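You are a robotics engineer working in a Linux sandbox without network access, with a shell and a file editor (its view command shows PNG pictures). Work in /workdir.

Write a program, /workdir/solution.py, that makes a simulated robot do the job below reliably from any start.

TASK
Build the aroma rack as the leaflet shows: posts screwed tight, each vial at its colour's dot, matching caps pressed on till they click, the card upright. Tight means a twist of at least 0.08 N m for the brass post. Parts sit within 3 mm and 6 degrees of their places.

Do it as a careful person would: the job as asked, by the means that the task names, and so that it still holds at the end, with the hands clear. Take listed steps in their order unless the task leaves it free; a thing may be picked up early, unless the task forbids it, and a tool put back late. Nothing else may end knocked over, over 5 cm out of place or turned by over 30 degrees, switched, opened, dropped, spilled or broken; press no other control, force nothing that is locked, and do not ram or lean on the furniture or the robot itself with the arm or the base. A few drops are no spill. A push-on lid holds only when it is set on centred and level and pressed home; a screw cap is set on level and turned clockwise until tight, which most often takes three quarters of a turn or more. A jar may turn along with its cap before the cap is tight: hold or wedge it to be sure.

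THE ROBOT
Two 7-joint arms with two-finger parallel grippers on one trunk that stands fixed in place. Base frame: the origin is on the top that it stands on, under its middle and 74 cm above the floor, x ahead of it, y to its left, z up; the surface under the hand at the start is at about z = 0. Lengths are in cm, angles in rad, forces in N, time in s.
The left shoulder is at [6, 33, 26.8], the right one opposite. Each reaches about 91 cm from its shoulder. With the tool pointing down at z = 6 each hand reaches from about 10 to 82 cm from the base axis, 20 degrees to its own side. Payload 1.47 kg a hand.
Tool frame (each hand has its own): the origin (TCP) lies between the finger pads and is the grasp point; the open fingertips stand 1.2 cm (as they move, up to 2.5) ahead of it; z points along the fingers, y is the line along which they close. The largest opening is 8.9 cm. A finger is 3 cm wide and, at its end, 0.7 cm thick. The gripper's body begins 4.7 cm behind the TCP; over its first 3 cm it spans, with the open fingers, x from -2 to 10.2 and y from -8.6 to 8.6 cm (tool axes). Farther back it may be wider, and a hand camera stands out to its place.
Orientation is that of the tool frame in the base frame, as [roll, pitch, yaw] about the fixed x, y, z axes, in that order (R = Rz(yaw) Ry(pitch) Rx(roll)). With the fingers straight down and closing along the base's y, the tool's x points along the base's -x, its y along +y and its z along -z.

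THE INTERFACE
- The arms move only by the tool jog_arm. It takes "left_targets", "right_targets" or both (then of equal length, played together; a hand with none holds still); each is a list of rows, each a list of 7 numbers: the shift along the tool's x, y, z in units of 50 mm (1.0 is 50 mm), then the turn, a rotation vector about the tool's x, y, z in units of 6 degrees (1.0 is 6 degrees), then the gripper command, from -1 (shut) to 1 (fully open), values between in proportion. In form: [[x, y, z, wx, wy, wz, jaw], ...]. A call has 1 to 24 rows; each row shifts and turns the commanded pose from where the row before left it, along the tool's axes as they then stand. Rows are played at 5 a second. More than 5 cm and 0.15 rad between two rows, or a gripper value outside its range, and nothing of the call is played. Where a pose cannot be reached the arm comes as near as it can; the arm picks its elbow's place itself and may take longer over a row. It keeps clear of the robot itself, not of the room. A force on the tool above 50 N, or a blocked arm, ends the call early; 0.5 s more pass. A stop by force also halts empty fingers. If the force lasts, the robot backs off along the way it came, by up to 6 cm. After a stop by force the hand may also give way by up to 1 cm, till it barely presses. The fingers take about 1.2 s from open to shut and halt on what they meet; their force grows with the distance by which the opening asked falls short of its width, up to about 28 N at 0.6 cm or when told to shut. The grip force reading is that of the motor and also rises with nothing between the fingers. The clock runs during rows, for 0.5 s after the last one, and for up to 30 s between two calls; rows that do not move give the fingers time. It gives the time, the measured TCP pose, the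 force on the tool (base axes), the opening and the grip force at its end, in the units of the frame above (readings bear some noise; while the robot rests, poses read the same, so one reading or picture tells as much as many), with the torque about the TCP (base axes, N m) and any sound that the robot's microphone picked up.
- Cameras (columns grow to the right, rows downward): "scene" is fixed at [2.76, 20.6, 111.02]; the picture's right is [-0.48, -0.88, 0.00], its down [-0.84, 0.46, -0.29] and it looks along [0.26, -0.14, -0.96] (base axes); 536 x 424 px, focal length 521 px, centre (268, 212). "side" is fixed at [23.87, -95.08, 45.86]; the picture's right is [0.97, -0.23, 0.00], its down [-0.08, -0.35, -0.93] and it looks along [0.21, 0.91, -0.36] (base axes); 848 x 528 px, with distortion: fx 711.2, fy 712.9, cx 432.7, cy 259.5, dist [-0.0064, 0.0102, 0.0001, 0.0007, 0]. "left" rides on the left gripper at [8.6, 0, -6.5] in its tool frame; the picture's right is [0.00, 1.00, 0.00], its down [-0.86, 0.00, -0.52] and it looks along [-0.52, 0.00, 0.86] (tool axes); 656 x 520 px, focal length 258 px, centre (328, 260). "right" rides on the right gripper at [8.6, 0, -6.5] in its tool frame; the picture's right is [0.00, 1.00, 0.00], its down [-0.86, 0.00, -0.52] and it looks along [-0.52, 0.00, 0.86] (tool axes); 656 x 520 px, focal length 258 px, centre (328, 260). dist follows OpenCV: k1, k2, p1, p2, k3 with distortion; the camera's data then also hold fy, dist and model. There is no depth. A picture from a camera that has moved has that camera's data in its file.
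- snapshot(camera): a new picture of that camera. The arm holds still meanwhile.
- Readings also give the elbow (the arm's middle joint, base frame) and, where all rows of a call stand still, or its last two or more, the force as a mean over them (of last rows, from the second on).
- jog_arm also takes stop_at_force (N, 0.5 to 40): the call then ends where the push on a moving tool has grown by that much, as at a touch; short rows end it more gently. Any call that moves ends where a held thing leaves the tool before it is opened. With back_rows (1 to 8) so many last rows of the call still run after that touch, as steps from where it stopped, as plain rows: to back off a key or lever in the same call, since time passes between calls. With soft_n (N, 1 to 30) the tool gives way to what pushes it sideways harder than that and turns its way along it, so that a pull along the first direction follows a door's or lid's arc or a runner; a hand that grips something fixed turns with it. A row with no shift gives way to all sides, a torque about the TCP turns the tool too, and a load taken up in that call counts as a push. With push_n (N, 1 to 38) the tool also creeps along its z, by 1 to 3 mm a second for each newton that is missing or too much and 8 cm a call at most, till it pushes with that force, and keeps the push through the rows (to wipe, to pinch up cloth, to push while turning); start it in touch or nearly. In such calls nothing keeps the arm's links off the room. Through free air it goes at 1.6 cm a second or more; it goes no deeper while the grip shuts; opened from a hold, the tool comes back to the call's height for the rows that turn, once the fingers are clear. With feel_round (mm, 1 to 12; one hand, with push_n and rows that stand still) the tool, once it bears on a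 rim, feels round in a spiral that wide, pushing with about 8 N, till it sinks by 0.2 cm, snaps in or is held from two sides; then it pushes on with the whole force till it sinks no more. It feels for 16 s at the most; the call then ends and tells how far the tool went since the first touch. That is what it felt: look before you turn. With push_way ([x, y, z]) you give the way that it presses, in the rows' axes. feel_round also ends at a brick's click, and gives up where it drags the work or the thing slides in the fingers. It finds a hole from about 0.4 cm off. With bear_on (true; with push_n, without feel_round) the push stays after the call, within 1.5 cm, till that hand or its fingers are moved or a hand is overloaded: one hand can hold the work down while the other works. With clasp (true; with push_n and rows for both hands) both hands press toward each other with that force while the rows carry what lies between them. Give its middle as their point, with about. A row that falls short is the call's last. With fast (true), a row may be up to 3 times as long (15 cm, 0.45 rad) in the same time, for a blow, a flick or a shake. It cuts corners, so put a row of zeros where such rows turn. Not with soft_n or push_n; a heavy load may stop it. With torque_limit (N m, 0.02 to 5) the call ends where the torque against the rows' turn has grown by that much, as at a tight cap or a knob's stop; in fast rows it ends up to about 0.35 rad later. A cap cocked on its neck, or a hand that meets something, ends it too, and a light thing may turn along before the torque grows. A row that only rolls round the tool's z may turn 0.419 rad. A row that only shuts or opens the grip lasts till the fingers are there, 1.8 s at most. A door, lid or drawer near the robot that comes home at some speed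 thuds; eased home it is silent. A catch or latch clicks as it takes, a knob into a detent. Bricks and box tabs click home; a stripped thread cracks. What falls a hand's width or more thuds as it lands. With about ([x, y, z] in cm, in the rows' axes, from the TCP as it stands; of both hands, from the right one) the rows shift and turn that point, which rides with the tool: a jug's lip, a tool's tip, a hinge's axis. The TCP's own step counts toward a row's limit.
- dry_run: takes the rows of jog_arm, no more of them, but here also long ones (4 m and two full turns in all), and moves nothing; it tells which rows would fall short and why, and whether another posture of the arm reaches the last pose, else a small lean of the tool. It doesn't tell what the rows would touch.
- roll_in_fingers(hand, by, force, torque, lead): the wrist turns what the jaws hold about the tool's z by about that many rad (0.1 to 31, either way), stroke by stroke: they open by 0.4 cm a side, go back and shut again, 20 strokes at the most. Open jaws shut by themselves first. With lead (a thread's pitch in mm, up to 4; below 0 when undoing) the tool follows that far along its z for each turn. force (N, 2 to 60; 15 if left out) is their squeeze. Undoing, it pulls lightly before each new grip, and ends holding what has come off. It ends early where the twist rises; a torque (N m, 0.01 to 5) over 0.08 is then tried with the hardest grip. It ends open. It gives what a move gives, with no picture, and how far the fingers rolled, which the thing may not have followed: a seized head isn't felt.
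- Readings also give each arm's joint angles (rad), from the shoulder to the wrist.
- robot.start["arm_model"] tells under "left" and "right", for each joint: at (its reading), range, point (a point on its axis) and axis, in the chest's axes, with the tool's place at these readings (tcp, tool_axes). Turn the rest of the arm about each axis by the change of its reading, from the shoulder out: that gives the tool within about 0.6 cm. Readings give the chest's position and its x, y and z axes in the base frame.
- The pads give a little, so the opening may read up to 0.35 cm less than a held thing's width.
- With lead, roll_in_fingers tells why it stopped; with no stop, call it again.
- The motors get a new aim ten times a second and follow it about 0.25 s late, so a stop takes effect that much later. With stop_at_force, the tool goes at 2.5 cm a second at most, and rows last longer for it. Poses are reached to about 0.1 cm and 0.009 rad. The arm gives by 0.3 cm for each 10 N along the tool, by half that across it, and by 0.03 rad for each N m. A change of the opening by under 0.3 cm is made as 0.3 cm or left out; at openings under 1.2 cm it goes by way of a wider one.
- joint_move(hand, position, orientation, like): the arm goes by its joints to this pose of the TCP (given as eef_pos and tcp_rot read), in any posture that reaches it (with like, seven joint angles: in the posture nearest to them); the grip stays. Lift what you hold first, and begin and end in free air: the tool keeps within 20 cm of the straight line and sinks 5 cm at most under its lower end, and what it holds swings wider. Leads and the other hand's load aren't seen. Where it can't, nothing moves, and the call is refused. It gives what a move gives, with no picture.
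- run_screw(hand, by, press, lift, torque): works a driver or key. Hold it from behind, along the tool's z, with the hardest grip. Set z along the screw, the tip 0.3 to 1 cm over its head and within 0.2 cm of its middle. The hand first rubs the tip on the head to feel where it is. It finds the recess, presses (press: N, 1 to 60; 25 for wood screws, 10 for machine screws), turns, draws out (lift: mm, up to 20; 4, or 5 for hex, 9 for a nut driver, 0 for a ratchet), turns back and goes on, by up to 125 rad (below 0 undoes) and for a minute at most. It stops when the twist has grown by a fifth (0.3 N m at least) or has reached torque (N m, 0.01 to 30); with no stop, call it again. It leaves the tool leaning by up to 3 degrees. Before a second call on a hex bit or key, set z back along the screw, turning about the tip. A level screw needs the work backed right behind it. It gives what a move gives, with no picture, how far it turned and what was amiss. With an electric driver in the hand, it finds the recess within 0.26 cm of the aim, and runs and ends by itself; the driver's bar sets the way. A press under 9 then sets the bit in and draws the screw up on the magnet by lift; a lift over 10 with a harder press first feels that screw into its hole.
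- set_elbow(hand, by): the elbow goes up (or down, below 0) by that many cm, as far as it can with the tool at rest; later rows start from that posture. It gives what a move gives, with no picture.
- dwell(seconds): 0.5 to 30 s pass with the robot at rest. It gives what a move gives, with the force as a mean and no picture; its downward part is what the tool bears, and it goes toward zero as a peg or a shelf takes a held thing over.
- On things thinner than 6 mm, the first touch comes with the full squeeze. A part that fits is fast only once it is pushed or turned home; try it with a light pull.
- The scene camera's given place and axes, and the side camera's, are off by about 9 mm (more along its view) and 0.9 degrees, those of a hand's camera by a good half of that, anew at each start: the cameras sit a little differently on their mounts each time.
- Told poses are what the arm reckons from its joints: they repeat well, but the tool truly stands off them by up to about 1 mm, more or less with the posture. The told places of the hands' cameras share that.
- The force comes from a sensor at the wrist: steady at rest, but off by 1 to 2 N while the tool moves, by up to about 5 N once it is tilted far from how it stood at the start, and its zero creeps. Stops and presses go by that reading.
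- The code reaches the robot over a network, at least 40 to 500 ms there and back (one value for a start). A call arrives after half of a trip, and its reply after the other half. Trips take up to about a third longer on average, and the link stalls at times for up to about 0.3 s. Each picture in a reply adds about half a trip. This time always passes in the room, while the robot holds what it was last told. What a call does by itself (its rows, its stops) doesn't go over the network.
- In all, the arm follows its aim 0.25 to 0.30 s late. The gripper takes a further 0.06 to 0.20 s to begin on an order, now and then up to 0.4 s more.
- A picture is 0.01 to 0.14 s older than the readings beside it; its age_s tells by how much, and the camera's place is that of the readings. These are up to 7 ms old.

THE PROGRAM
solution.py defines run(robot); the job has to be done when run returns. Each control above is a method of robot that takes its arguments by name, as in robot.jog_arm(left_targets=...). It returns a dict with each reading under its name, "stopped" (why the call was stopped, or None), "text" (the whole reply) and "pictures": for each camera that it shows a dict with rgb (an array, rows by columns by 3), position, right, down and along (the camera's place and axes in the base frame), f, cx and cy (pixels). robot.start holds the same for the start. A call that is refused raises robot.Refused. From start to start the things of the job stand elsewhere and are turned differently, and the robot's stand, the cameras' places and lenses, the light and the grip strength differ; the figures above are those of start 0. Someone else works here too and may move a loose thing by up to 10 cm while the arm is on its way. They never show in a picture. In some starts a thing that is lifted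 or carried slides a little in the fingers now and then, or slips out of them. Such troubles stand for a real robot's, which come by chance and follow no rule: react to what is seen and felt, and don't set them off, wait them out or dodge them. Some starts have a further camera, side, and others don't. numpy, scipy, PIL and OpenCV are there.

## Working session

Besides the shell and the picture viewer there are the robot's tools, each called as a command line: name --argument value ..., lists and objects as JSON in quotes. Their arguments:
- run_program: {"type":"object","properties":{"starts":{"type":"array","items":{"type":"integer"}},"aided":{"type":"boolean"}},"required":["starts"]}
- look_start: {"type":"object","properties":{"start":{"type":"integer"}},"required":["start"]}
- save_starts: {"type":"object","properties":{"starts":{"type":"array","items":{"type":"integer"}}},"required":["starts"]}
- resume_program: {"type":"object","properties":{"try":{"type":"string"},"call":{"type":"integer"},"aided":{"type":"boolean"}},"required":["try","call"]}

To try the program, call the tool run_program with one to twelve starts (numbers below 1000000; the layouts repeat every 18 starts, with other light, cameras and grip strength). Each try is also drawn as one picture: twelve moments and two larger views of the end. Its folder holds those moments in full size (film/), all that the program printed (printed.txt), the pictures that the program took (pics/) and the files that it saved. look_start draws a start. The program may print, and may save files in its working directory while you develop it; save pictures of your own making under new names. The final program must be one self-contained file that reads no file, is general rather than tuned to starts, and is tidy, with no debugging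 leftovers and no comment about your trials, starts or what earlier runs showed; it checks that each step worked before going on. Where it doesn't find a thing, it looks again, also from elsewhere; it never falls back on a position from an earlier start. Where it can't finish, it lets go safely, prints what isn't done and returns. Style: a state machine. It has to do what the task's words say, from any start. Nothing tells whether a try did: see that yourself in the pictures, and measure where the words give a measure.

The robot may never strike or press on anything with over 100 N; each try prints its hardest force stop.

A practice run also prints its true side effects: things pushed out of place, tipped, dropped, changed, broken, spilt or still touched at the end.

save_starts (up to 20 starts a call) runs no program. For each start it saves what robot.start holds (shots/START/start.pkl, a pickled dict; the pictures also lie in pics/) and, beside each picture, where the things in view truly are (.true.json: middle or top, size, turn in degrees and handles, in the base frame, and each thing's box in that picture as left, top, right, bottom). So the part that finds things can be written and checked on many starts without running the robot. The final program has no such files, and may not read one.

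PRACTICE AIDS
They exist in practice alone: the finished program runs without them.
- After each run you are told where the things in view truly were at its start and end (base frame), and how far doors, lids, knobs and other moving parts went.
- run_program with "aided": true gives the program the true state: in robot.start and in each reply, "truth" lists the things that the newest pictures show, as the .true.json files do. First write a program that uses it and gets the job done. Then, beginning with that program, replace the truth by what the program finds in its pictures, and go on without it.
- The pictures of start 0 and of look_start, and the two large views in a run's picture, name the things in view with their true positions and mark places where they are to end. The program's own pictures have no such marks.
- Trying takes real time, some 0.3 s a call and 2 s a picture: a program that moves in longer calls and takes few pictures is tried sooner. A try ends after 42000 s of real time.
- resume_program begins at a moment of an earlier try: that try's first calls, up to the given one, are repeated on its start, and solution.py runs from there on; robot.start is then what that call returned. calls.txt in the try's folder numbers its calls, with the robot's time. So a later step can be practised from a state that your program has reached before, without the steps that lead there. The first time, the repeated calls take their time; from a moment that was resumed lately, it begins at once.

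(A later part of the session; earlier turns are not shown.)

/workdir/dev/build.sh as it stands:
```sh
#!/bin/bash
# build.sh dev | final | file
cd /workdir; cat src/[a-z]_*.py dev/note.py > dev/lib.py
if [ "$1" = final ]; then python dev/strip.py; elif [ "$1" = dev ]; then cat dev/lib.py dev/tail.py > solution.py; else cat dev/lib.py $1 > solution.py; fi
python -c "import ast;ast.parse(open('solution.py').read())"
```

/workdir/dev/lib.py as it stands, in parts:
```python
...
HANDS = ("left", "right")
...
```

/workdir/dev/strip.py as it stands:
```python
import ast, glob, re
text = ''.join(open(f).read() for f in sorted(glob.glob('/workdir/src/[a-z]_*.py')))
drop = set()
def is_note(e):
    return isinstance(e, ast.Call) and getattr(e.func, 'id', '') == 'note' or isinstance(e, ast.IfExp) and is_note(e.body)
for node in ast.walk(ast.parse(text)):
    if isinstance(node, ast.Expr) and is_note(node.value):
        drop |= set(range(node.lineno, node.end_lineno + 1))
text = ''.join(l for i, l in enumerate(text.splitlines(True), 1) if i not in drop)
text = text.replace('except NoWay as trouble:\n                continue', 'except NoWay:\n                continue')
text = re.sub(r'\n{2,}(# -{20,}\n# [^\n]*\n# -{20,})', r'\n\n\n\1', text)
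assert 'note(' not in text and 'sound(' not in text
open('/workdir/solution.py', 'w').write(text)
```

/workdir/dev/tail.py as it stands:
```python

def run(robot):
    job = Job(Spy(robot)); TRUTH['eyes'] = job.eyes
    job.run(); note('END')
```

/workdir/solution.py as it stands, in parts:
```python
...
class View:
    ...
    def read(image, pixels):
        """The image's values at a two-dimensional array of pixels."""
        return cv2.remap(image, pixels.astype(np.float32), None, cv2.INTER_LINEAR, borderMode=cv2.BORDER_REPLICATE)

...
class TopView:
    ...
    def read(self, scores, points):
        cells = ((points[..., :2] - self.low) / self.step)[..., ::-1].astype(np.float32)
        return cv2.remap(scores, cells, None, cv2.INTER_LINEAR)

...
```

View /workdir/v/a.png

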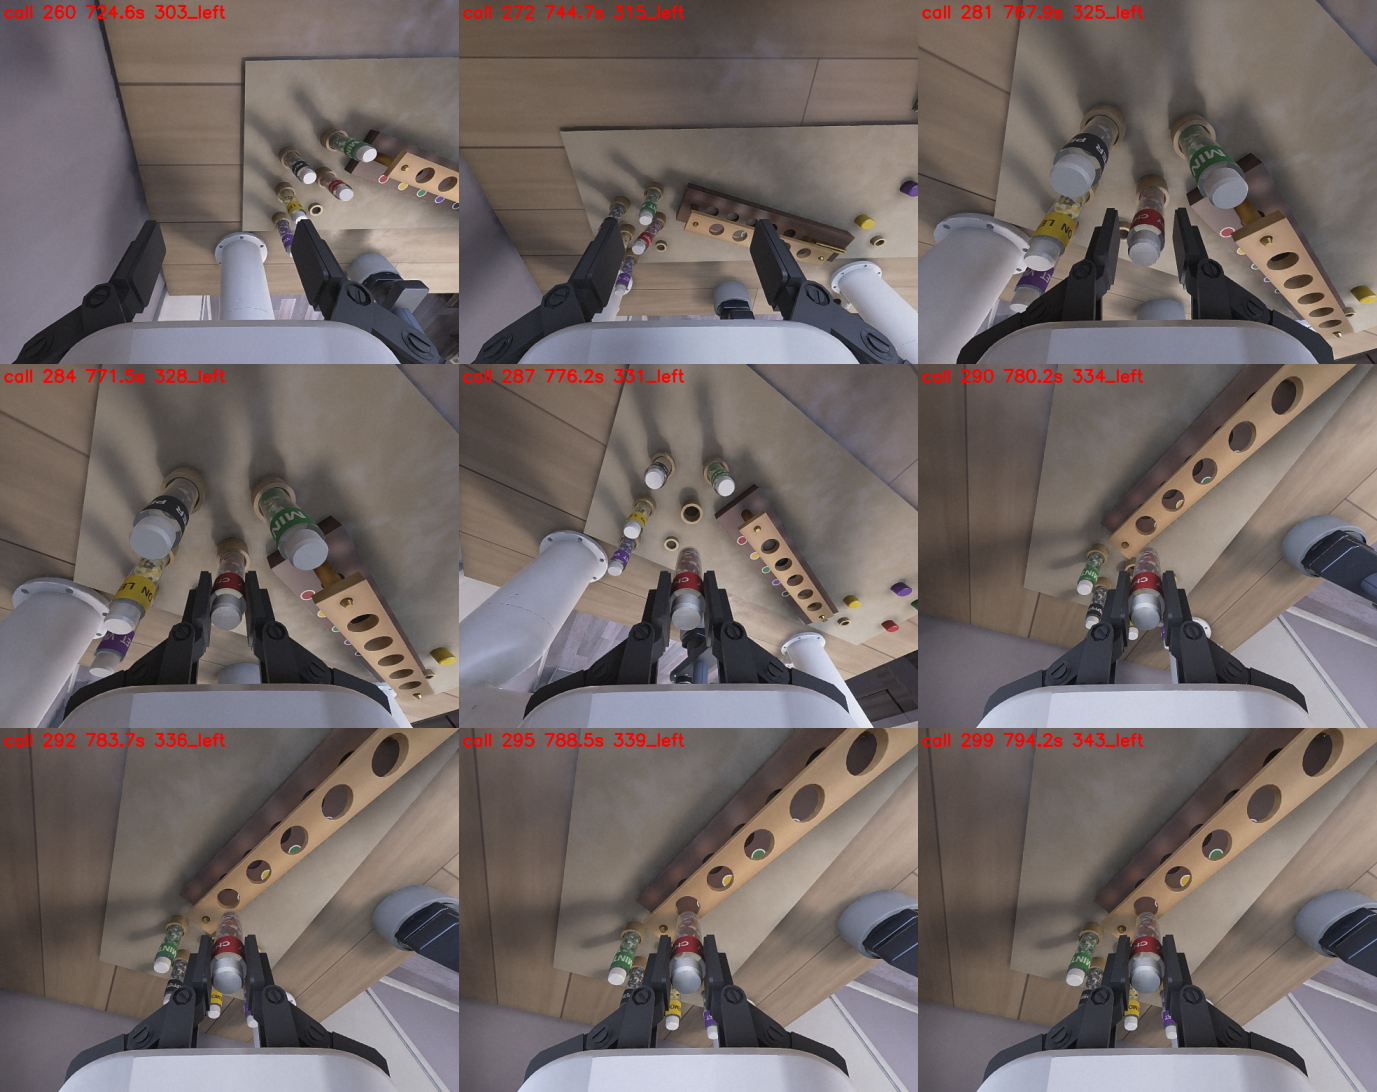

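```bash
cd /workdir && cat > dev/p23.py <<'E'

def run(robot):
    for cam in ('left', 'right'):
        r = robot.snapshot(camera=cam)
        for t in r.get('truth', []):
            if 'cherry' in t['name'] or 'base' in t['name']: print(cam, {k: v for k, v in t.items() if k != 'box'})
    for h in HANDS: print(h, r.get(h + '_eef_pos'), robot.start[h + '_eef_pos'], robot.start[h + '_tcp_rot'], robot.start[h + '_gripper_width'])
    print(robot.start['text'][-400:])
E
dev/build.sh dev/p23.py
```

```text
(no output)
```

resume_program --try "080_start600" --call 231 --aided true

```text
start 600: the program ran to its end; ended at 665 s after 2 calls; force stops 0; side effects: aroma cherry on the floor; picture: runs/081_start600/film.png
truly, at the start (base frame, cm): aroma rack base middle [12.0, -1.0, 2.4], turned -92.0 degrees; holed rail middle [45.8, -5.1, 1.3], turned -160.0 degrees; cherry vial middle [26.8, 18.1, 5.8], turned -89.0 degrees; lemon vial middle [23.6, 25.1, 5.8], turned -89.0 degrees; mint vial middle [33.8, 18.2, 5.8], turned -89.0 degrees; violet vial middle [16.6, 25.0, 5.8], turned -89.0 degrees; pepper vial middle [30.6, 25.2, 5.8], turned -89.0 degrees; key card middle [39.7, -34.7, 5.4], turned -89.0 degrees; brass post middle [19.3, 18.0, 3.7], turned -89.0 degrees; brass post middle [22.6, -33.9, 1.7], turned 136.0 degrees; red vial cap middle [25.2, -43.6, 1.8], turned -53.0 degrees; yellow vial cap middle [26.1, -25.9, 1.8], turned 0.0 degrees; green vial cap middle [33.6, -41.7, 1.8], turned 127.0 degrees; purple vial cap middle [34.1, -31.8, 1.8], turned -89.0 degrees; black vial cap middle [-5.0, -32.4, 0.9], turned -50.0 degrees; aroma rack leaflet middle [57.7, -46.8, 13.3], turned -90.0 degrees
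truly, at the end (base frame, cm): aroma rack base middle [25.4, -5.1, 2.6], turned -109.0 degrees; holed rail middle [27.0, -1.3, 7.8], turned -109.0 degrees; cherry vial middle [-88.0, 34.3, -72.8], turned -121.0 degrees; lemon vial middle [23.7, 25.1, 5.8], turned -89.0 degrees; mint vial middle [33.8, 18.3, 5.8], turned -89.0 degrees; violet vial middle [16.7, 25.0, 5.8], turned -89.0 degrees; pepper vial middle [30.7, 25.2, 5.8], turned -89.0 degrees; key card middle [39.7, -34.7, 5.4], turned -89.0 degrees; brass post middle [31.1, 10.5, 5.9], turned 29.0 degrees; brass post middle [22.9, -13.3, 5.9], turned 89.0 degrees; red vial cap middle [25.2, -43.6, 1.8], turned -53.0 degrees; yellow vial cap middle [26.1, -25.9, 1.8], turned 0.0 degrees; green vial cap middle [33.6, -41.7, 1.8], turned 127.0 degrees; purple vial cap middle [34.1, -31.8, 1.8], turned -89.0 degrees; black vial cap middle [-5.0, -32.4, 0.9], turned -50.0 degrees; beige work board middle [29.7, -6.8, 1.6], turned -89.0 degrees
left {'name': 'aroma rack base', 'centre': [25.4, -5.1, 2.6], 'size': [38.0, 7.8, 3.4], 'yaw': -109.0, 'tilt': 0, 'foot_top_z': [0.9, 4.3]}
left {'name': 'cherry vial', 'centre': [-74.6, 39.1, -71.5], 'size': [2.4, 2.4, 9.7], 'yaw': -65.0, 'tilt': 105, 'foot_top_z': [-74.2, -68.9]}
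right {'name': 'aroma rack base', 'centre': [25.4, -5.1, 2.6], 'size': [38.0, 7.8, 3.4], 'yaw': -109.0, 'tilt': 0, 'foot_top_z': [0.9, 4.3]}
right {'name': 'cherry vial', 'centre': [-86.2, 37.2, -72.8], 'size': [2.4, 2.4, 9.7], 'yaw': 59.0, 'tilt': 90, 'foot_top_z': [-74.5, -71.1]}
left None [49.17, 27.83, 74.41] [-2.869, -0.75, -0.084] 5.55
right None [26.96, 16.36, 20.08] [3.138, -0.004, 1.571] 8.88
taken
```

resume_program --try "080_start600" --call 294 --aided true

```text
start 600: the program ran to its end; ended at 792 s after 2 calls; force stops 0; side effects: aroma cherry on the floor; picture: runs/082_start600/film.png
truly, at the start (base frame, cm): aroma rack base middle [12.0, -1.0, 2.4], turned -92.0 degrees; holed rail middle [45.8, -5.1, 1.3], turned -160.0 degrees; cherry vial middle [26.8, 18.1, 5.8], turned -89.0 degrees; lemon vial middle [23.6, 25.1, 5.8], turned -89.0 degrees; mint vial middle [33.8, 18.2, 5.8], turned -89.0 degrees; violet vial middle [16.6, 25.0, 5.8], turned -89.0 degrees; pepper vial middle [30.6, 25.2, 5.8], turned -89.0 degrees; key card middle [39.7, -34.7, 5.4], turned -89.0 degrees; brass post middle [19.3, 18.0, 3.7], turned -89.0 degrees; brass post middle [22.6, -33.9, 1.7], turned 136.0 degrees; red vial cap middle [25.2, -43.6, 1.8], turned -53.0 degrees; yellow vial cap middle [26.1, -25.9, 1.8], turned 0.0 degrees; green vial cap middle [33.6, -41.7, 1.8], turned 127.0 degrees; purple vial cap middle [34.1, -31.8, 1.8], turned -89.0 degrees; black vial cap middle [-5.0, -32.4, 0.9], turned -50.0 degrees; aroma rack leaflet middle [57.7, -46.8, 13.3], turned -90.0 degrees
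truly, at the end (base frame, cm): aroma rack base middle [25.4, -5.1, 2.6], turned -109.0 degrees; holed rail middle [27.0, -1.3, 7.8], turned -109.0 degrees; lemon vial middle [23.7, 25.1, 5.8], turned -89.0 degrees; mint vial middle [33.8, 18.3, 5.8], turned -89.0 degrees; violet vial middle [16.7, 25.0, 5.8], turned -89.0 degrees; pepper vial middle [30.7, 25.2, 5.8], turned -89.0 degrees; key card middle [39.7, -34.7, 5.4], turned -89.0 degrees; brass post middle [31.1, 10.5, 5.9], turned 29.0 degrees; brass post middle [22.9, -13.3, 5.9], turned 89.0 degrees; red vial cap middle [25.2, -43.6, 1.8], turned -53.0 degrees; yellow vial cap middle [26.1, -25.9, 1.8], turned 0.0 degrees; green vial cap middle [33.6, -41.7, 1.8], turned 127.0 degrees; purple vial cap middle [34.1, -31.8, 1.8], turned -89.0 degrees; black vial cap middle [-5.0, -32.4, 0.9], turned -50.0 degrees; beige work board middle [29.7, -6.8, 1.6], turned -89.0 degrees
left {'name': 'aroma rack base', 'centre': [25.4, -5.1, 2.6], 'size': [38.0, 7.8, 3.4], 'yaw': -109.0, 'tilt': 0, 'foot_top_z': [0.9, 4.3]}
left {'name': 'cherry vial', 'centre': [-92.7, 26.3, -72.8], 'size': [2.4, 2.4, 9.7], 'yaw': 59.0, 'tilt': 90, 'foot_top_z': [-74.3, -71.2]}
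right {'name': 'aroma rack base', 'centre': [25.4, -5.1, 2.6], 'size': [38.0, 7.8, 3.4], 'yaw': -109.0, 'tilt': 0, 'foot_top_z': [0.9, 4.3]}
left None [29.89, 6.98, 11.01] [3.136, -0.005, -1.115] 0.0
right None [49.14, -27.77, 74.38] [2.867, -0.747, 0.089] 8.88
.089]
right_contact_force: [0.5, 0.4, -0.6]
right_ft_torque: [-0.04, -0.04, -0.08]
right_gripper_width: 8.88
right_grip_force: 0.0
right_joint angles: [1.606, 0.185, -1.665, 0.698, -0.038, 1.702, 0.01]
right_elbow: [11.08, -27.9, 55.69]
left joints allow a turn about the tool's z of: [2.793, -3.491]
chest position: [-0.01, 0.02, 26.8]
chest axes: [[1.0, 0.0, 0.0], [0.0, 1.0, 0.0], [0.0, 0.0, 1.0]]
```

```bash
cd /workdir && cp data/final_079.py solution.py && sed -n 1,215p src/g_find.py | sed -n '60,215p'
```

```text
        return result

    def rings(self, field, radius):
        return self.match(field, Outline([], 0.1).circles(radius, [0], 0, 0))

    def peaks(self, scores, count, apart=1.2, least=0.0):
        size = 2 * round(apart / self.step) + 1
        tops = (scores >= cv2.dilate(scores, np.ones((size, size), np.uint8))) & (scores > least)
        return self.points[tops][np.argsort(-scores[tops])[:count]].astype(float)

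    def read(self, scores, points):
        cells = ((points[..., :2] - self.low) / self.step)[..., ::-1].astype(np.float32)
        return cv2.remap(scores, cells, None, cv2.INTER_LINEAR)

    def rows(self, combs, count, yaws):
        """Poses at which rows of five circles, given as (ring scores, sideways offset), fit best."""
        middles = self.peaks(combs[0][0], 60)
        if not len(middles):
            return []
        along = np.array([level(yaw) for yaw in yaws])
        scores = np.mean([np.sqrt(np.maximum(self.read(cv2.dilate(rings, None), middles[:, None] + x * along
                                                       + y * np.cross(EZ, along)), 0))
                          for rings, y in combs for x in HOLES], 0)
        return [(scores[index].max(), flat_pose(*middles[index], yaws[scores[index].argmax()]))
                for index in np.argsort(-scores.max(1))[:count]]

    def colour_map(self, views, colour, height):
        """How much the views agree on seeing the colour at that height over each cell."""
        agreed, total = 0.0, 0.0
        for view in views:
            layer, worth = self.lay(view, view.likeness(colour), height)
            agreed, total = agreed + layer * worth, total + worth
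        return agreed / np.maximum(total, 0.7)


def patch_around(point, reach):
    return TopView(point[:2] - reach, point[:2] + reach)


def middle_of(part, frame=None):
    frame = part.pose if frame is None else frame
    return apply(frame, EZ * HEIGHTS[part.kind] / 2)


def is_fallen(part):
    return part.kind in PAINTED and abs(part.pose[2, 2]) < 0.97


def nearest_views(views, point, count, hiders=()):
    views = [view for view in views if view.shows(point[None], hiders, 12)[0]]
    return sorted(views, key=lambda view: length(view.frame[:3, 3] - point))[:count]


def doubt_of(shift, rise, lean, spin):
    return np.array([shift, shift, rise, lean, lean, spin])


def fit_lying(outline, frame, middle, views, reaches, hiders=(), rise=0.3, lean=0.15):
    """Fits a round part that lies on its side, or leans on a low edge."""
    pivot = flat_pose(*middle, heading(frame[:3, 2]))
    return fit(outline, frame, views, np.array([0.6, 0.6, rise, 1e-3, lean, 0.25]), reaches, pivot, hiders)


def colour_share(part, frame, views, hiders=(), colour=None):
    """How much of the part's coloured stretch has its colour, if the part were at that pose."""
    radius, low, high = PAINTED[part.kind]
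    outward = np.array([level(angle) for angle in np.arange(16) * math.pi / 8])
    shares = np.array([0.2, 0.4, 0.6, 0.8])
    points = (radius * outward + np.multiply.outer(low + shares * (high - low), EZ)[:, None]).reshape(-1, 3)
    normals = np.tile(outward, (4, 1))
    if part.kind != "vial":
        points = np.vstack([points, 0.7 * radius * outward + high * EZ, 0.7 * radius * outward])
        normals = np.vstack([normals, np.tile(EZ, (16, 1)), np.tile(-EZ, (16, 1))])
    points, normals, found = apply(frame, points), normals @ frame[:3, :3].T, []
    for view in views:
        shown = view.shows(points, hiders) & ((unit(view.frame[:3, 3] - points) * normals).sum(1) > 0.25)
        if shown.any():
            image = view.likeness(colour or part.colour or "brass")
            found += list(view.read(image, view.project(points[shown])[None])[0])
    return float(np.mean(found)) if len(found) >= 4 else None


def find_board(views):
    """Matches the board's edges and rings; beyond its end lies warmer wood, unlike beyond the table's."""
    top, outline = TopView(step=0.25), Outline([], 1.0).rectangle(BOARD, 0, 0, BOARD_TOP)
    field, warmth = top.edge_field(views, BOARD_TOP), cv2.blur(top.colour_map(views, "warm", BOARD_TOP), (9, 90))
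    rings = cv2.dilate(top.rings(top.edge_field(views, BOARD_TOP + RING_HEIGHT), RING_RADIUS), None, iterations=2)
    beyond, within = (top.read(warmth, top.points - (BOARD[1] / 2 + step) * EY) for step in (2.5, -2.5))
    likely = (np.abs(top.points[..., 0] - 33) < 14) & (np.abs(top.points[..., 1]) < 20)
    scores = {}
    for yaw in np.arange(-6, 6.1, 0.5) * DEG:
        ringed = sum(top.read(rings, top.points + turn(EZ * yaw) @ (x, y, 0)) for x, y in BOARD_RINGS)
        scores[yaw] = likely * (top.match(field, outline, yaw) + 0.2 * ringed + np.minimum(beyond - within, 0.04))
    yaw = max(scores, key=lambda angle: scores[angle].max())
    note("board", scores[yaw].max(), np.where(np.abs(top.points[..., 1] - top.points.reshape(-1, 3)[scores[yaw].argmax()][1]) > 3, scores[yaw], 0).max())
    frame = flat_pose(*top.points.reshape(-1, 3)[scores[yaw].argmax()], yaw)
    frame = fit(outline, frame, views, doubt_of(0.5, 1e-3, 1e-4, 0.01))
    return frame if support(outline, frame, views)[0] > 0.15 else None


def settle_board(guess, views):
    """The board's pose in calibrated views: fitted from the guess and from a new search, whichever holds better."""
    outline, doubt = OUTLINES["board"], doubt_of(0.5, 1e-3, 1e-4, 0.01)
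    fits = [fit(outline, frame, views, doubt, reaches)
            for frame, reaches in ((guess, WIDE), (find_board(views), NEAR)) if frame is not None]
    return max(fits, key=lambda frame: support(outline, frame, views)[0])


def find_base(views, world, top):
    """Looks in each view by itself, so that the cameras need not be calibrated yet."""
    guesses, outline = [], OUTLINES["base" if world.rail.seat is None else "rack"]
    for view in views:
        field = top.edge_field([view], BASE[2] + 0.5)
        dots, yaws = top.rings(field, 0.8), np.arange(360) * DEG
        if world.rail.seat is None:
            rows = top.rows([(top.rings(field, HOLE_RADIUS), 0.0), (dots, DOT_Y - ROW_Y)], 2, yaws)
        else:
            rows = [(score, frame @ flat_pose(x, 0, 0, yaw) @ pose((0, ROW_Y - DOT_Y, 0)))
                    for score, frame in top.rows([(dots, 0.0)], 1, yaws) for x in HOLES[1:4] for yaw in (0, math.pi)]
        guesses += [(score, frame, view) for score, frame in rows]
    found = []
    for _, frame, view in sorted(guesses, key=lambda guess: -guess[0])[:5 if world.rail.seat is None else 18]:
        frame = fit(outline, frame @ pose((-ROW_X, -ROW_Y, 0.5)), [view], doubt_of(1.0, 0.6, 0.06, 0.05))
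        score, amount = support(outline, frame, [view])
        if score > 0.45 and amount > 0.4 and dot_colours(frame, [view]):
            found.append((score * min(amount, 0.8), frame))
    return max(found, key=lambda entry: entry[0])[1] if found else None


def dot_colours(base, views):
    """The colours of the dots, from the plain end of the base to its card slot; None if unclear."""
    ring = np.array([0.35 * level(angle) for angle in range(6)])
    points = apply(base, (ring + np.array([(ROW_X + x, DOT_Y, DOT_Z) for x in HOLES])[:, None]).reshape(-1, 3))
    table = np.zeros((5, 5))
    for view in views:
        shown = view.shows(points)
        for index, colour in enumerate(COLOURS):
            values = view.read(view.likeness(colour), view.project(points)[None])[0] * shown
            table[:, index] += values.reshape(5, -1).mean(1)
    rows, columns = linear_sum_assignment(-table)
    return [COLOURS[index] for index in columns] if np.sort(table[rows, columns])[1] > 0.4 else None


def bedded(part, frame, world):
    """A flat part's pose, with the fit's small errors of height and tilt taken out."""
    under = apply(frame, COVERS[part.kind][:, :3]) - COVERS[part.kind][:, 3:] * EZ
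    floors, floor = world.floor(under), float(world.floor(frame[:3, 3]))
    if floors.max() == floor and np.abs(under[:, 2] - floor).max() < 0.4:
        return pose((*frame[:2, 3], floor), align(frame[:3, 2], EZ) @ frame[:3, :3])
    return shifted(frame, max(0.0, (floors - under[:, 2]).max()) * EZ)


def find_rail(views, world, top):
    """Looks in all views together, then in each by itself, which also finds a rail that leans on something."""
    outline, hiders, found = OUTLINES["rail"], world.things([world.rail]), []
    pockets = apply(world.base.pose, [(ROW_X + x, ROW_Y, 0) for x in HOLES])
```

```bash
cd /workdir && md5sum solution.py data/final_079.py && wc -l solution.py && ls runs | tail -15 && python -c "import ast;ast.parse(open('solution.py').read());print('ok')"
```

```text
6f1730f99c6ded9291b9443655cb8e2b  solution.py
6f1730f99c6ded9291b9443655cb8e2b  data/final_079.py
2925 solution.py
079_start581
079_start583
079_start590
080_start560
080_start562
080_start567
080_start568
080_start569
080_start571
080_start575
080_start591
080_start595
080_start600
081_start600
082_start600
ok
```

```bash
cd /workdir && cat runs/080_start600/printed.txt | tail -20; sed -n 220,300p runs/080_start600/calls.txt | cut -c1-200; cat dev/bytime.py
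```

```text
Not done (the red vial cannot be gripped): red vial, red cap, yellow cap, green cap, purple cap, black cap, card.
220 642.9 s jog_arm
221 643.2 s snapshot
222 645.5 s jog_arm
223 651.6 s jog_arm
224 651.9 s snapshot
225 654.0 s jog_arm
226 654.3 s snapshot
227 656.2 s jog_arm
228 658.7 s jog_arm
229 661.0 s joint_move
230 663.5 s jog_arm
231 663.9 s snapshot
232 667.4 s joint_move
233 668.7 s jog_arm
234 669.0 s snapshot
235 673.5 s joint_move
236 674.7 s jog_arm
237 675.1 s snapshot
238 682.8 s joint_move
239 684.2 s jog_arm
240 684.5 s snapshot
241 688.1 s joint_move
242 689.4 s jog_arm
243 689.7 s snapshot
244 695.9 s joint_move
245 697.2 s jog_arm
246 697.5 s snapshot
247 700.2 s joint_move
248 701.5 s jog_arm
249 701.8 s snapshot
250 703.7 s joint_move
251 705.0 s jog_arm
252 705.3 s snapshot
253 708.5 s joint_move
254 709.8 s jog_arm
255 710.1 s snapshot
256 717.0 s joint_move
257 720.4 s joint_move
258 722.0 s joint_move
259 724.3 s jog_arm
260 724.6 s snapshot
261 727.9 s joint_move
262 729.1 s jog_arm
263 729.5 s snapshot
264 734.9 s joint_move
265 736.2 s jog_arm
266 736.5 s snapshot
267 738.9 s joint_move
268 740.2 s jog_arm
269 740.5 s snapshot
270 743.1 s joint_move
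271 744.4 s jog_arm
272 744.7 s snapshot
273 748.6 s joint_move
274 749.9 s jog_arm
275 750.2 s snapshot
276 757.5 s joint_move
277 758.8 s jog_arm
278 759.2 s snapshot
279 761.5 s jog_arm
280 767.5 s jog_arm
281 767.9 s snapshot
282 769.3 s jog_arm
283 771.2 s jog_arm
284 771.5 s snapshot
285 773.3 s jog_arm
286 775.8 s jog_arm
287 776.2 s snapshot
288 778.5 s joint_move
289 779.9 s dwell
290 780.2 s snapshot
291 783.4 s jog_arm
292 783.7 s snapshot
293 786.1 s jog_arm
294 788.2 s jog_arm
295 788.5 s snapshot
296 790.4 s jog_arm
297 791.7 s jog_arm
298 793.8 s jog_arm
299 794.2 s snapshot
300 796.0 s jog_arm
import cv2,numpy as np,glob,sys,re
d=glob.glob('/workdir/runs/'+sys.argv[1]+'*')[0]
snaps=[l.split() for l in open(d+'/calls.txt') if 'snapshot' in l]
pics=[f for f in sorted(glob.glob(d+'/pics/*.png')) if not f.split('/')[-1].startswith('000')]
print(len(snaps),len(pics))
ims=[]
for c in sys.argv[2:]:
    k=[s[0] for s in snaps].index(c); im=cv2.imread(pics[k]); cv2.putText(im,f'call {c} {snaps[k][1]}s {pics[k].split("/")[-1][:-4]}',(5,25),0,0.8,(0,0,255),2); ims.append(cv2.resize(im,None,fx=.7,fy=.7,interpolation=cv2.INTER_AREA))
while len(ims)%3: ims.append(ims[0]*0)
cv2.imwrite('/workdir/v/a.png',np.vstack([np.hstack(ims[i:i+3]) for i in range(0,len(ims),3)]))
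```

```bash
cd /workdir && wc -l src/*.py && cat src/z_job.py
```

```text
   132 src/a_head.py
   132 src/b_arm.py
   254 src/c_world.py
   188 src/d_plan.py
   151 src/e_body.py
   253 src/f_see.py
   510 src/g_find.py
   240 src/h_eyes.py
   408 src/i_grip.py
   261 src/j_hands.py
   181 src/k_fit.py
   250 src/z_job.py
  2960 total


# ---------------------------------------------------------------------------------------------
# The job as a state machine
# ---------------------------------------------------------------------------------------------

TRIES_PER_PART, RECOVERIES, RIGHTINGS, MISSES = 30, 40, 4, 4


class Job:
    """Each state is a method that gives the next one; a trouble in any of them leads to recover."""

    def __init__(self, robot):
        self.world = World()
        self.body = Body(robot, Planner(robot.start, self.world))
        self.eyes = Eyes(self.body)
        self.hands = Hands(self.body, self.eyes)
        self.fitter = Fitter(self.hands)
        self.part = self.seat = self.carry = self.trouble = self.failed = None
        self.tries, self.misses, self.hemmed_in = Counter(), Counter(), []

    def run(self):
        state = self.survey
        while state is not None:
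            try:
                state = state()
            except Trouble as trouble:
                note("TROUBLE", state.__name__, trouble)
                self.trouble, self.failed = trouble, state
                state = self.stop if isinstance(trouble, Hopeless) else self.recover

    def survey(self):
        """Finds the board and the base, calibrates the cameras on the base, then finds all parts."""
        world, eyes = self.world, self.eyes
        world.board, views = None, eyes.survey("right")
        world.board = guess = find_board(views) if views else None
        views += eyes.survey("left")
        world.board = find_board(views) if views else None
        if world.board is None:
            raise Trouble("the work board is not to be seen")
        if guess is None or gap(guess, world.board)[0] > 3:
            views += eyes.survey("left")
        world.place(world.base, find_base(views, world, TopView()))
        if world.base.pose is None:
            raise Trouble("the base is not to be seen")
        eyes.calibrate(views)
        world.board = settle_board(world.board, views)
        world.dots = dot_colours(world.base.pose, views)
        if world.dots is None:
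            raise Trouble("the dots on the base cannot be read")
        for parts in ([world.rail], [world.card], world.vials, world.caps, world.posts):
            eyes.detect(parts, views, fallen=parts is world.posts)
        return self.choose

    def choose(self):
        """Goes on with the first part in the leaflet's order that is not in its place.

        A missing part is sought first, since the hands could run into it. A post across the board's edge would roll
        away at the least nudge, so it is made safe next.
        """
        world = self.world
        todo = [part for part in world.parts if not part.done]
        unsure = [part for part in world.parts if part.seat is None and (part.pose is None or part.doubted)]
        unsure.sort(key=lambda part: part.pose is not None)
        if not todo and not unsure:
            return self.inspect
        perched = [part for part in todo if part not in unsure + self.hemmed_in and world.is_perched(part)]
        alike = perched or [part for part in todo if part.kind == todo[0].kind]
        self.part = unsure[0] if unsure else min(alike, key=self.hemmed_in.count)
        self.tries[self.part] += 1
        if self.tries[self.part] > TRIES_PER_PART:
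            raise Hopeless(f"the {self.part.name} could not be fitted")
        return self.locate if unsure else self.plan

    def locate(self):
        part = self.part
        if part.pose is None or not self.eyes.study(part):
            self.eyes.seek(part)
        part.doubted = False
        return self.choose

    def plan(self):
        part, grips = self.part, self.hands.grips
        if is_fallen(part) and not self.eyes.study(part):
            return self.choose
        if part is self.world.base:
            self.seat, self.carry = None, grips.base_carry()
            if self.carry is None:
                part.done = True
                return self.choose
        elif self.world.seat_under(part) is not None:
            self.seat = self.world.seat_under(part)
            self.carry = grips.carry(part, [(0.0, part.pose)], SEAT_GRIPS[part.kind])
            if self.carry is None:
                raise Hopeless(f"the {part.name} cannot be reached in its seat")
            return self.revisit
        elif self.misses[part] >= MISSES and (is_lying(part.pose) or part.kind in ("rail", "cap")):
            return self.slide
        else:
            self.seat, self.carry = grips.next_carry(part, self.world.free_seats(part))
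            if self.carry is None:
                self.hemmed_in.append(part)
                return self.roll if self.hemmed_in.count(part) > 1 else self.choose
        note("PLAN", part.name, "seat" if self.seat is not None else self.carry.place.frame[:3, 2:].T, self.carry.hand,
             self.carry.cost, self.carry.grip.cost, self.carry.pick.cost, self.carry.pick.rise)
        return self.take

    def roll(self):
        """Rolls a round part away from a wall; what does not lie by one is slid instead."""
        self.carry = self.hands.grips.roll(self.part)
        if self.carry is None:
            return self.slide
        note("ROLL", self.part.name, self.carry.hand, self.carry.cost, self.part.pose[:3, 3])
        self.hands.roll(self.part, self.carry)
        return self.choose

    def slide(self):
        """Slides a part that the fingers cannot get around, or keep missing, into the open."""
        self.carry, misses = self.hands.grips.slide(self.part), self.misses.pop(self.part, 0)
        if self.carry is None:
            if misses:
                return self.choose
            raise Hopeless(f"the {self.part.name} cannot be gripped")
        note("PUSH", self.part.name, self.carry.hand, self.carry.pick.tool[:3, 2], self.carry.cost, (self.carry.place.frame - self.part.pose)[:3, 3])
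        self.hands.slide(self.part, self.carry)
        self.hands.grips.shun(self.part, self.carry, self.carry.pick)
        return self.choose

    def take(self):
        self.misses[self.part] += 1
        self.hands.approach(self.part, self.carry)
        self.hands.lift()
        del self.misses[self.part]
        return self.set_down if self.seat is None else self.insert

    def revisit(self):
        """Goes back to a part that stands in its seat but is not yet as it should be."""
        note("REVISIT", self.part.name)
        self.hands.approach(self.part, self.carry)
        return self.fastening()

    def fastening(self):
        states = {"post": self.screw, "cap": self.press, "card": self.steady}
        return self.let_go if self.hands.is_by_edges else states.get(self.part.kind, self.let_go)

    def set_down(self):
        self.hands.set_down(self.carry.place, self.carry.place.frame)
        self.hands.grips.moved_from[self.part].append(self.carry.pick.frame)
        self.part.done = self.part is self.world.base
        return self.choose

    def insert(self):
        self.fitter.insert(self.seat)
        return self.fastening()

    def screw(self):
        if not self.fitter.screw(self.seat):
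            raise Lost(self.part, "does not get tight")
        return self.verify

    def press(self):
        if not self.fitter.press():
            raise Lost(self.part, "does not click")
        return self.verify

    def steady(self):
        self.fitter.steady(self.seat)
        return self.verify

    def let_go(self):
        self.hands.release(self.world.base.pose @ self.seat)
        return self.verify

    def verify(self):
        """Looks whether the part has stayed in its seat, now that the fingers are off it."""
        part, hand = self.part, self.hands.hand
        self.body.back_off(hand)
        views = [self.eyes.snap(hand)]
        self.fitter.sight(self.seat, views[0])
        if not self.fitter.is_seated(part, self.seat, views):
            raise Lost(part, "has not stayed in its seat")
        leans = part.kind == "card" and abs(self.fitter.lean(self.seat, views)) > 2 * UPRIGHT
        if leans and self.tries["righting"] < RIGHTINGS:
            self.tries["righting"] += 1
            raise Lost(part, "leans in its slot")
        part.seat, part.done = self.seat, True
        self.world.set_base(self.world.base.pose)
        return self.choose

    def recover(self):
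        """Gets the hand out of the way, with a held part put back where it came from."""
        if self.world.dots is None:
            self.tries["survey"] += 1
            return self.survey if self.tries["survey"] < 3 else self.stop
        if isinstance(self.trouble, Lost):
            self.trouble.part.doubted = True
        if self.failed in (self.take, self.revisit, self.roll, self.slide):
            self.hands.grips.shun(self.part, self.carry, self.carry.pick)
        elif self.failed in (self.set_down, self.insert) and self.hands.is_holding:
            self.hands.grips.shun(self.part, self.carry, self.carry.place)
            self.world.base.doubted |= self.failed == self.insert
        self.tries["recover"] += 1
        if self.tries["recover"] > RECOVERIES:
            return self.stop
        if self.hands.is_holding:
            return self.put_aside if self.failed == self.put_back else self.put_back
        self.hands.withdraw()
        return self.choose

    def put_back(self):
        self.hands.put_back()
        return self.choose

    def put_aside(self):
        self.hands.put_aside()
        self.hands.withdraw()
        return self.choose

    def inspect(self):
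        """Looks the finished rack over from both sides, and at the card's face."""
        world, eyes, views = self.world, self.eyes, []
        for x in (-10, 6):
            views += eyes.look_at(apply(world.base.pose, (x, 0, 9)), views, world.parts, distances=(19, 24))
        if not views or not eyes.confirm(world.base, views, SURE / 2):
            raise Lost(world.base, "is not at its place")
        loose = [part for part in [world.rail, *world.caps]
                 if eyes.in_view(part, views) > 0.45 and not self.fitter.is_seated(part, part.seat, views)]
        loose += [] if self.fitter.shows_card(views) else [world.card]
        for part in loose:
            part.unseat()
        if loose:
            raise Lost(loose[0], "is no longer in its seat")
        return self.stop

    def stop(self):
        """Lets go of what is held, takes the hands clear and tells what is not done."""
        hands = self.hands
        steps = [lambda: hands.is_holding and hands.put_back(), lambda: hands.is_holding and hands.put_aside(),
                 hands.withdraw, lambda: self.body.park("left"), lambda: self.body.park("right")]
        for step in steps:
            try:
                step()
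            except Trouble as trouble:
                print(f"While stopping: {trouble}.")
        missing = [part.name for part in self.world.parts if not part.done]
        print(f"Not done ({self.trouble}): {', '.join(missing)}." if missing else "The aroma rack is built.")


def run(robot):
    Job(robot).run()
```

```bash
cd /workdir && python dev/bytime.py 080_start600 221 224 226 231 234 237 272 275 278 281 284 287
```

```text
160 160
```

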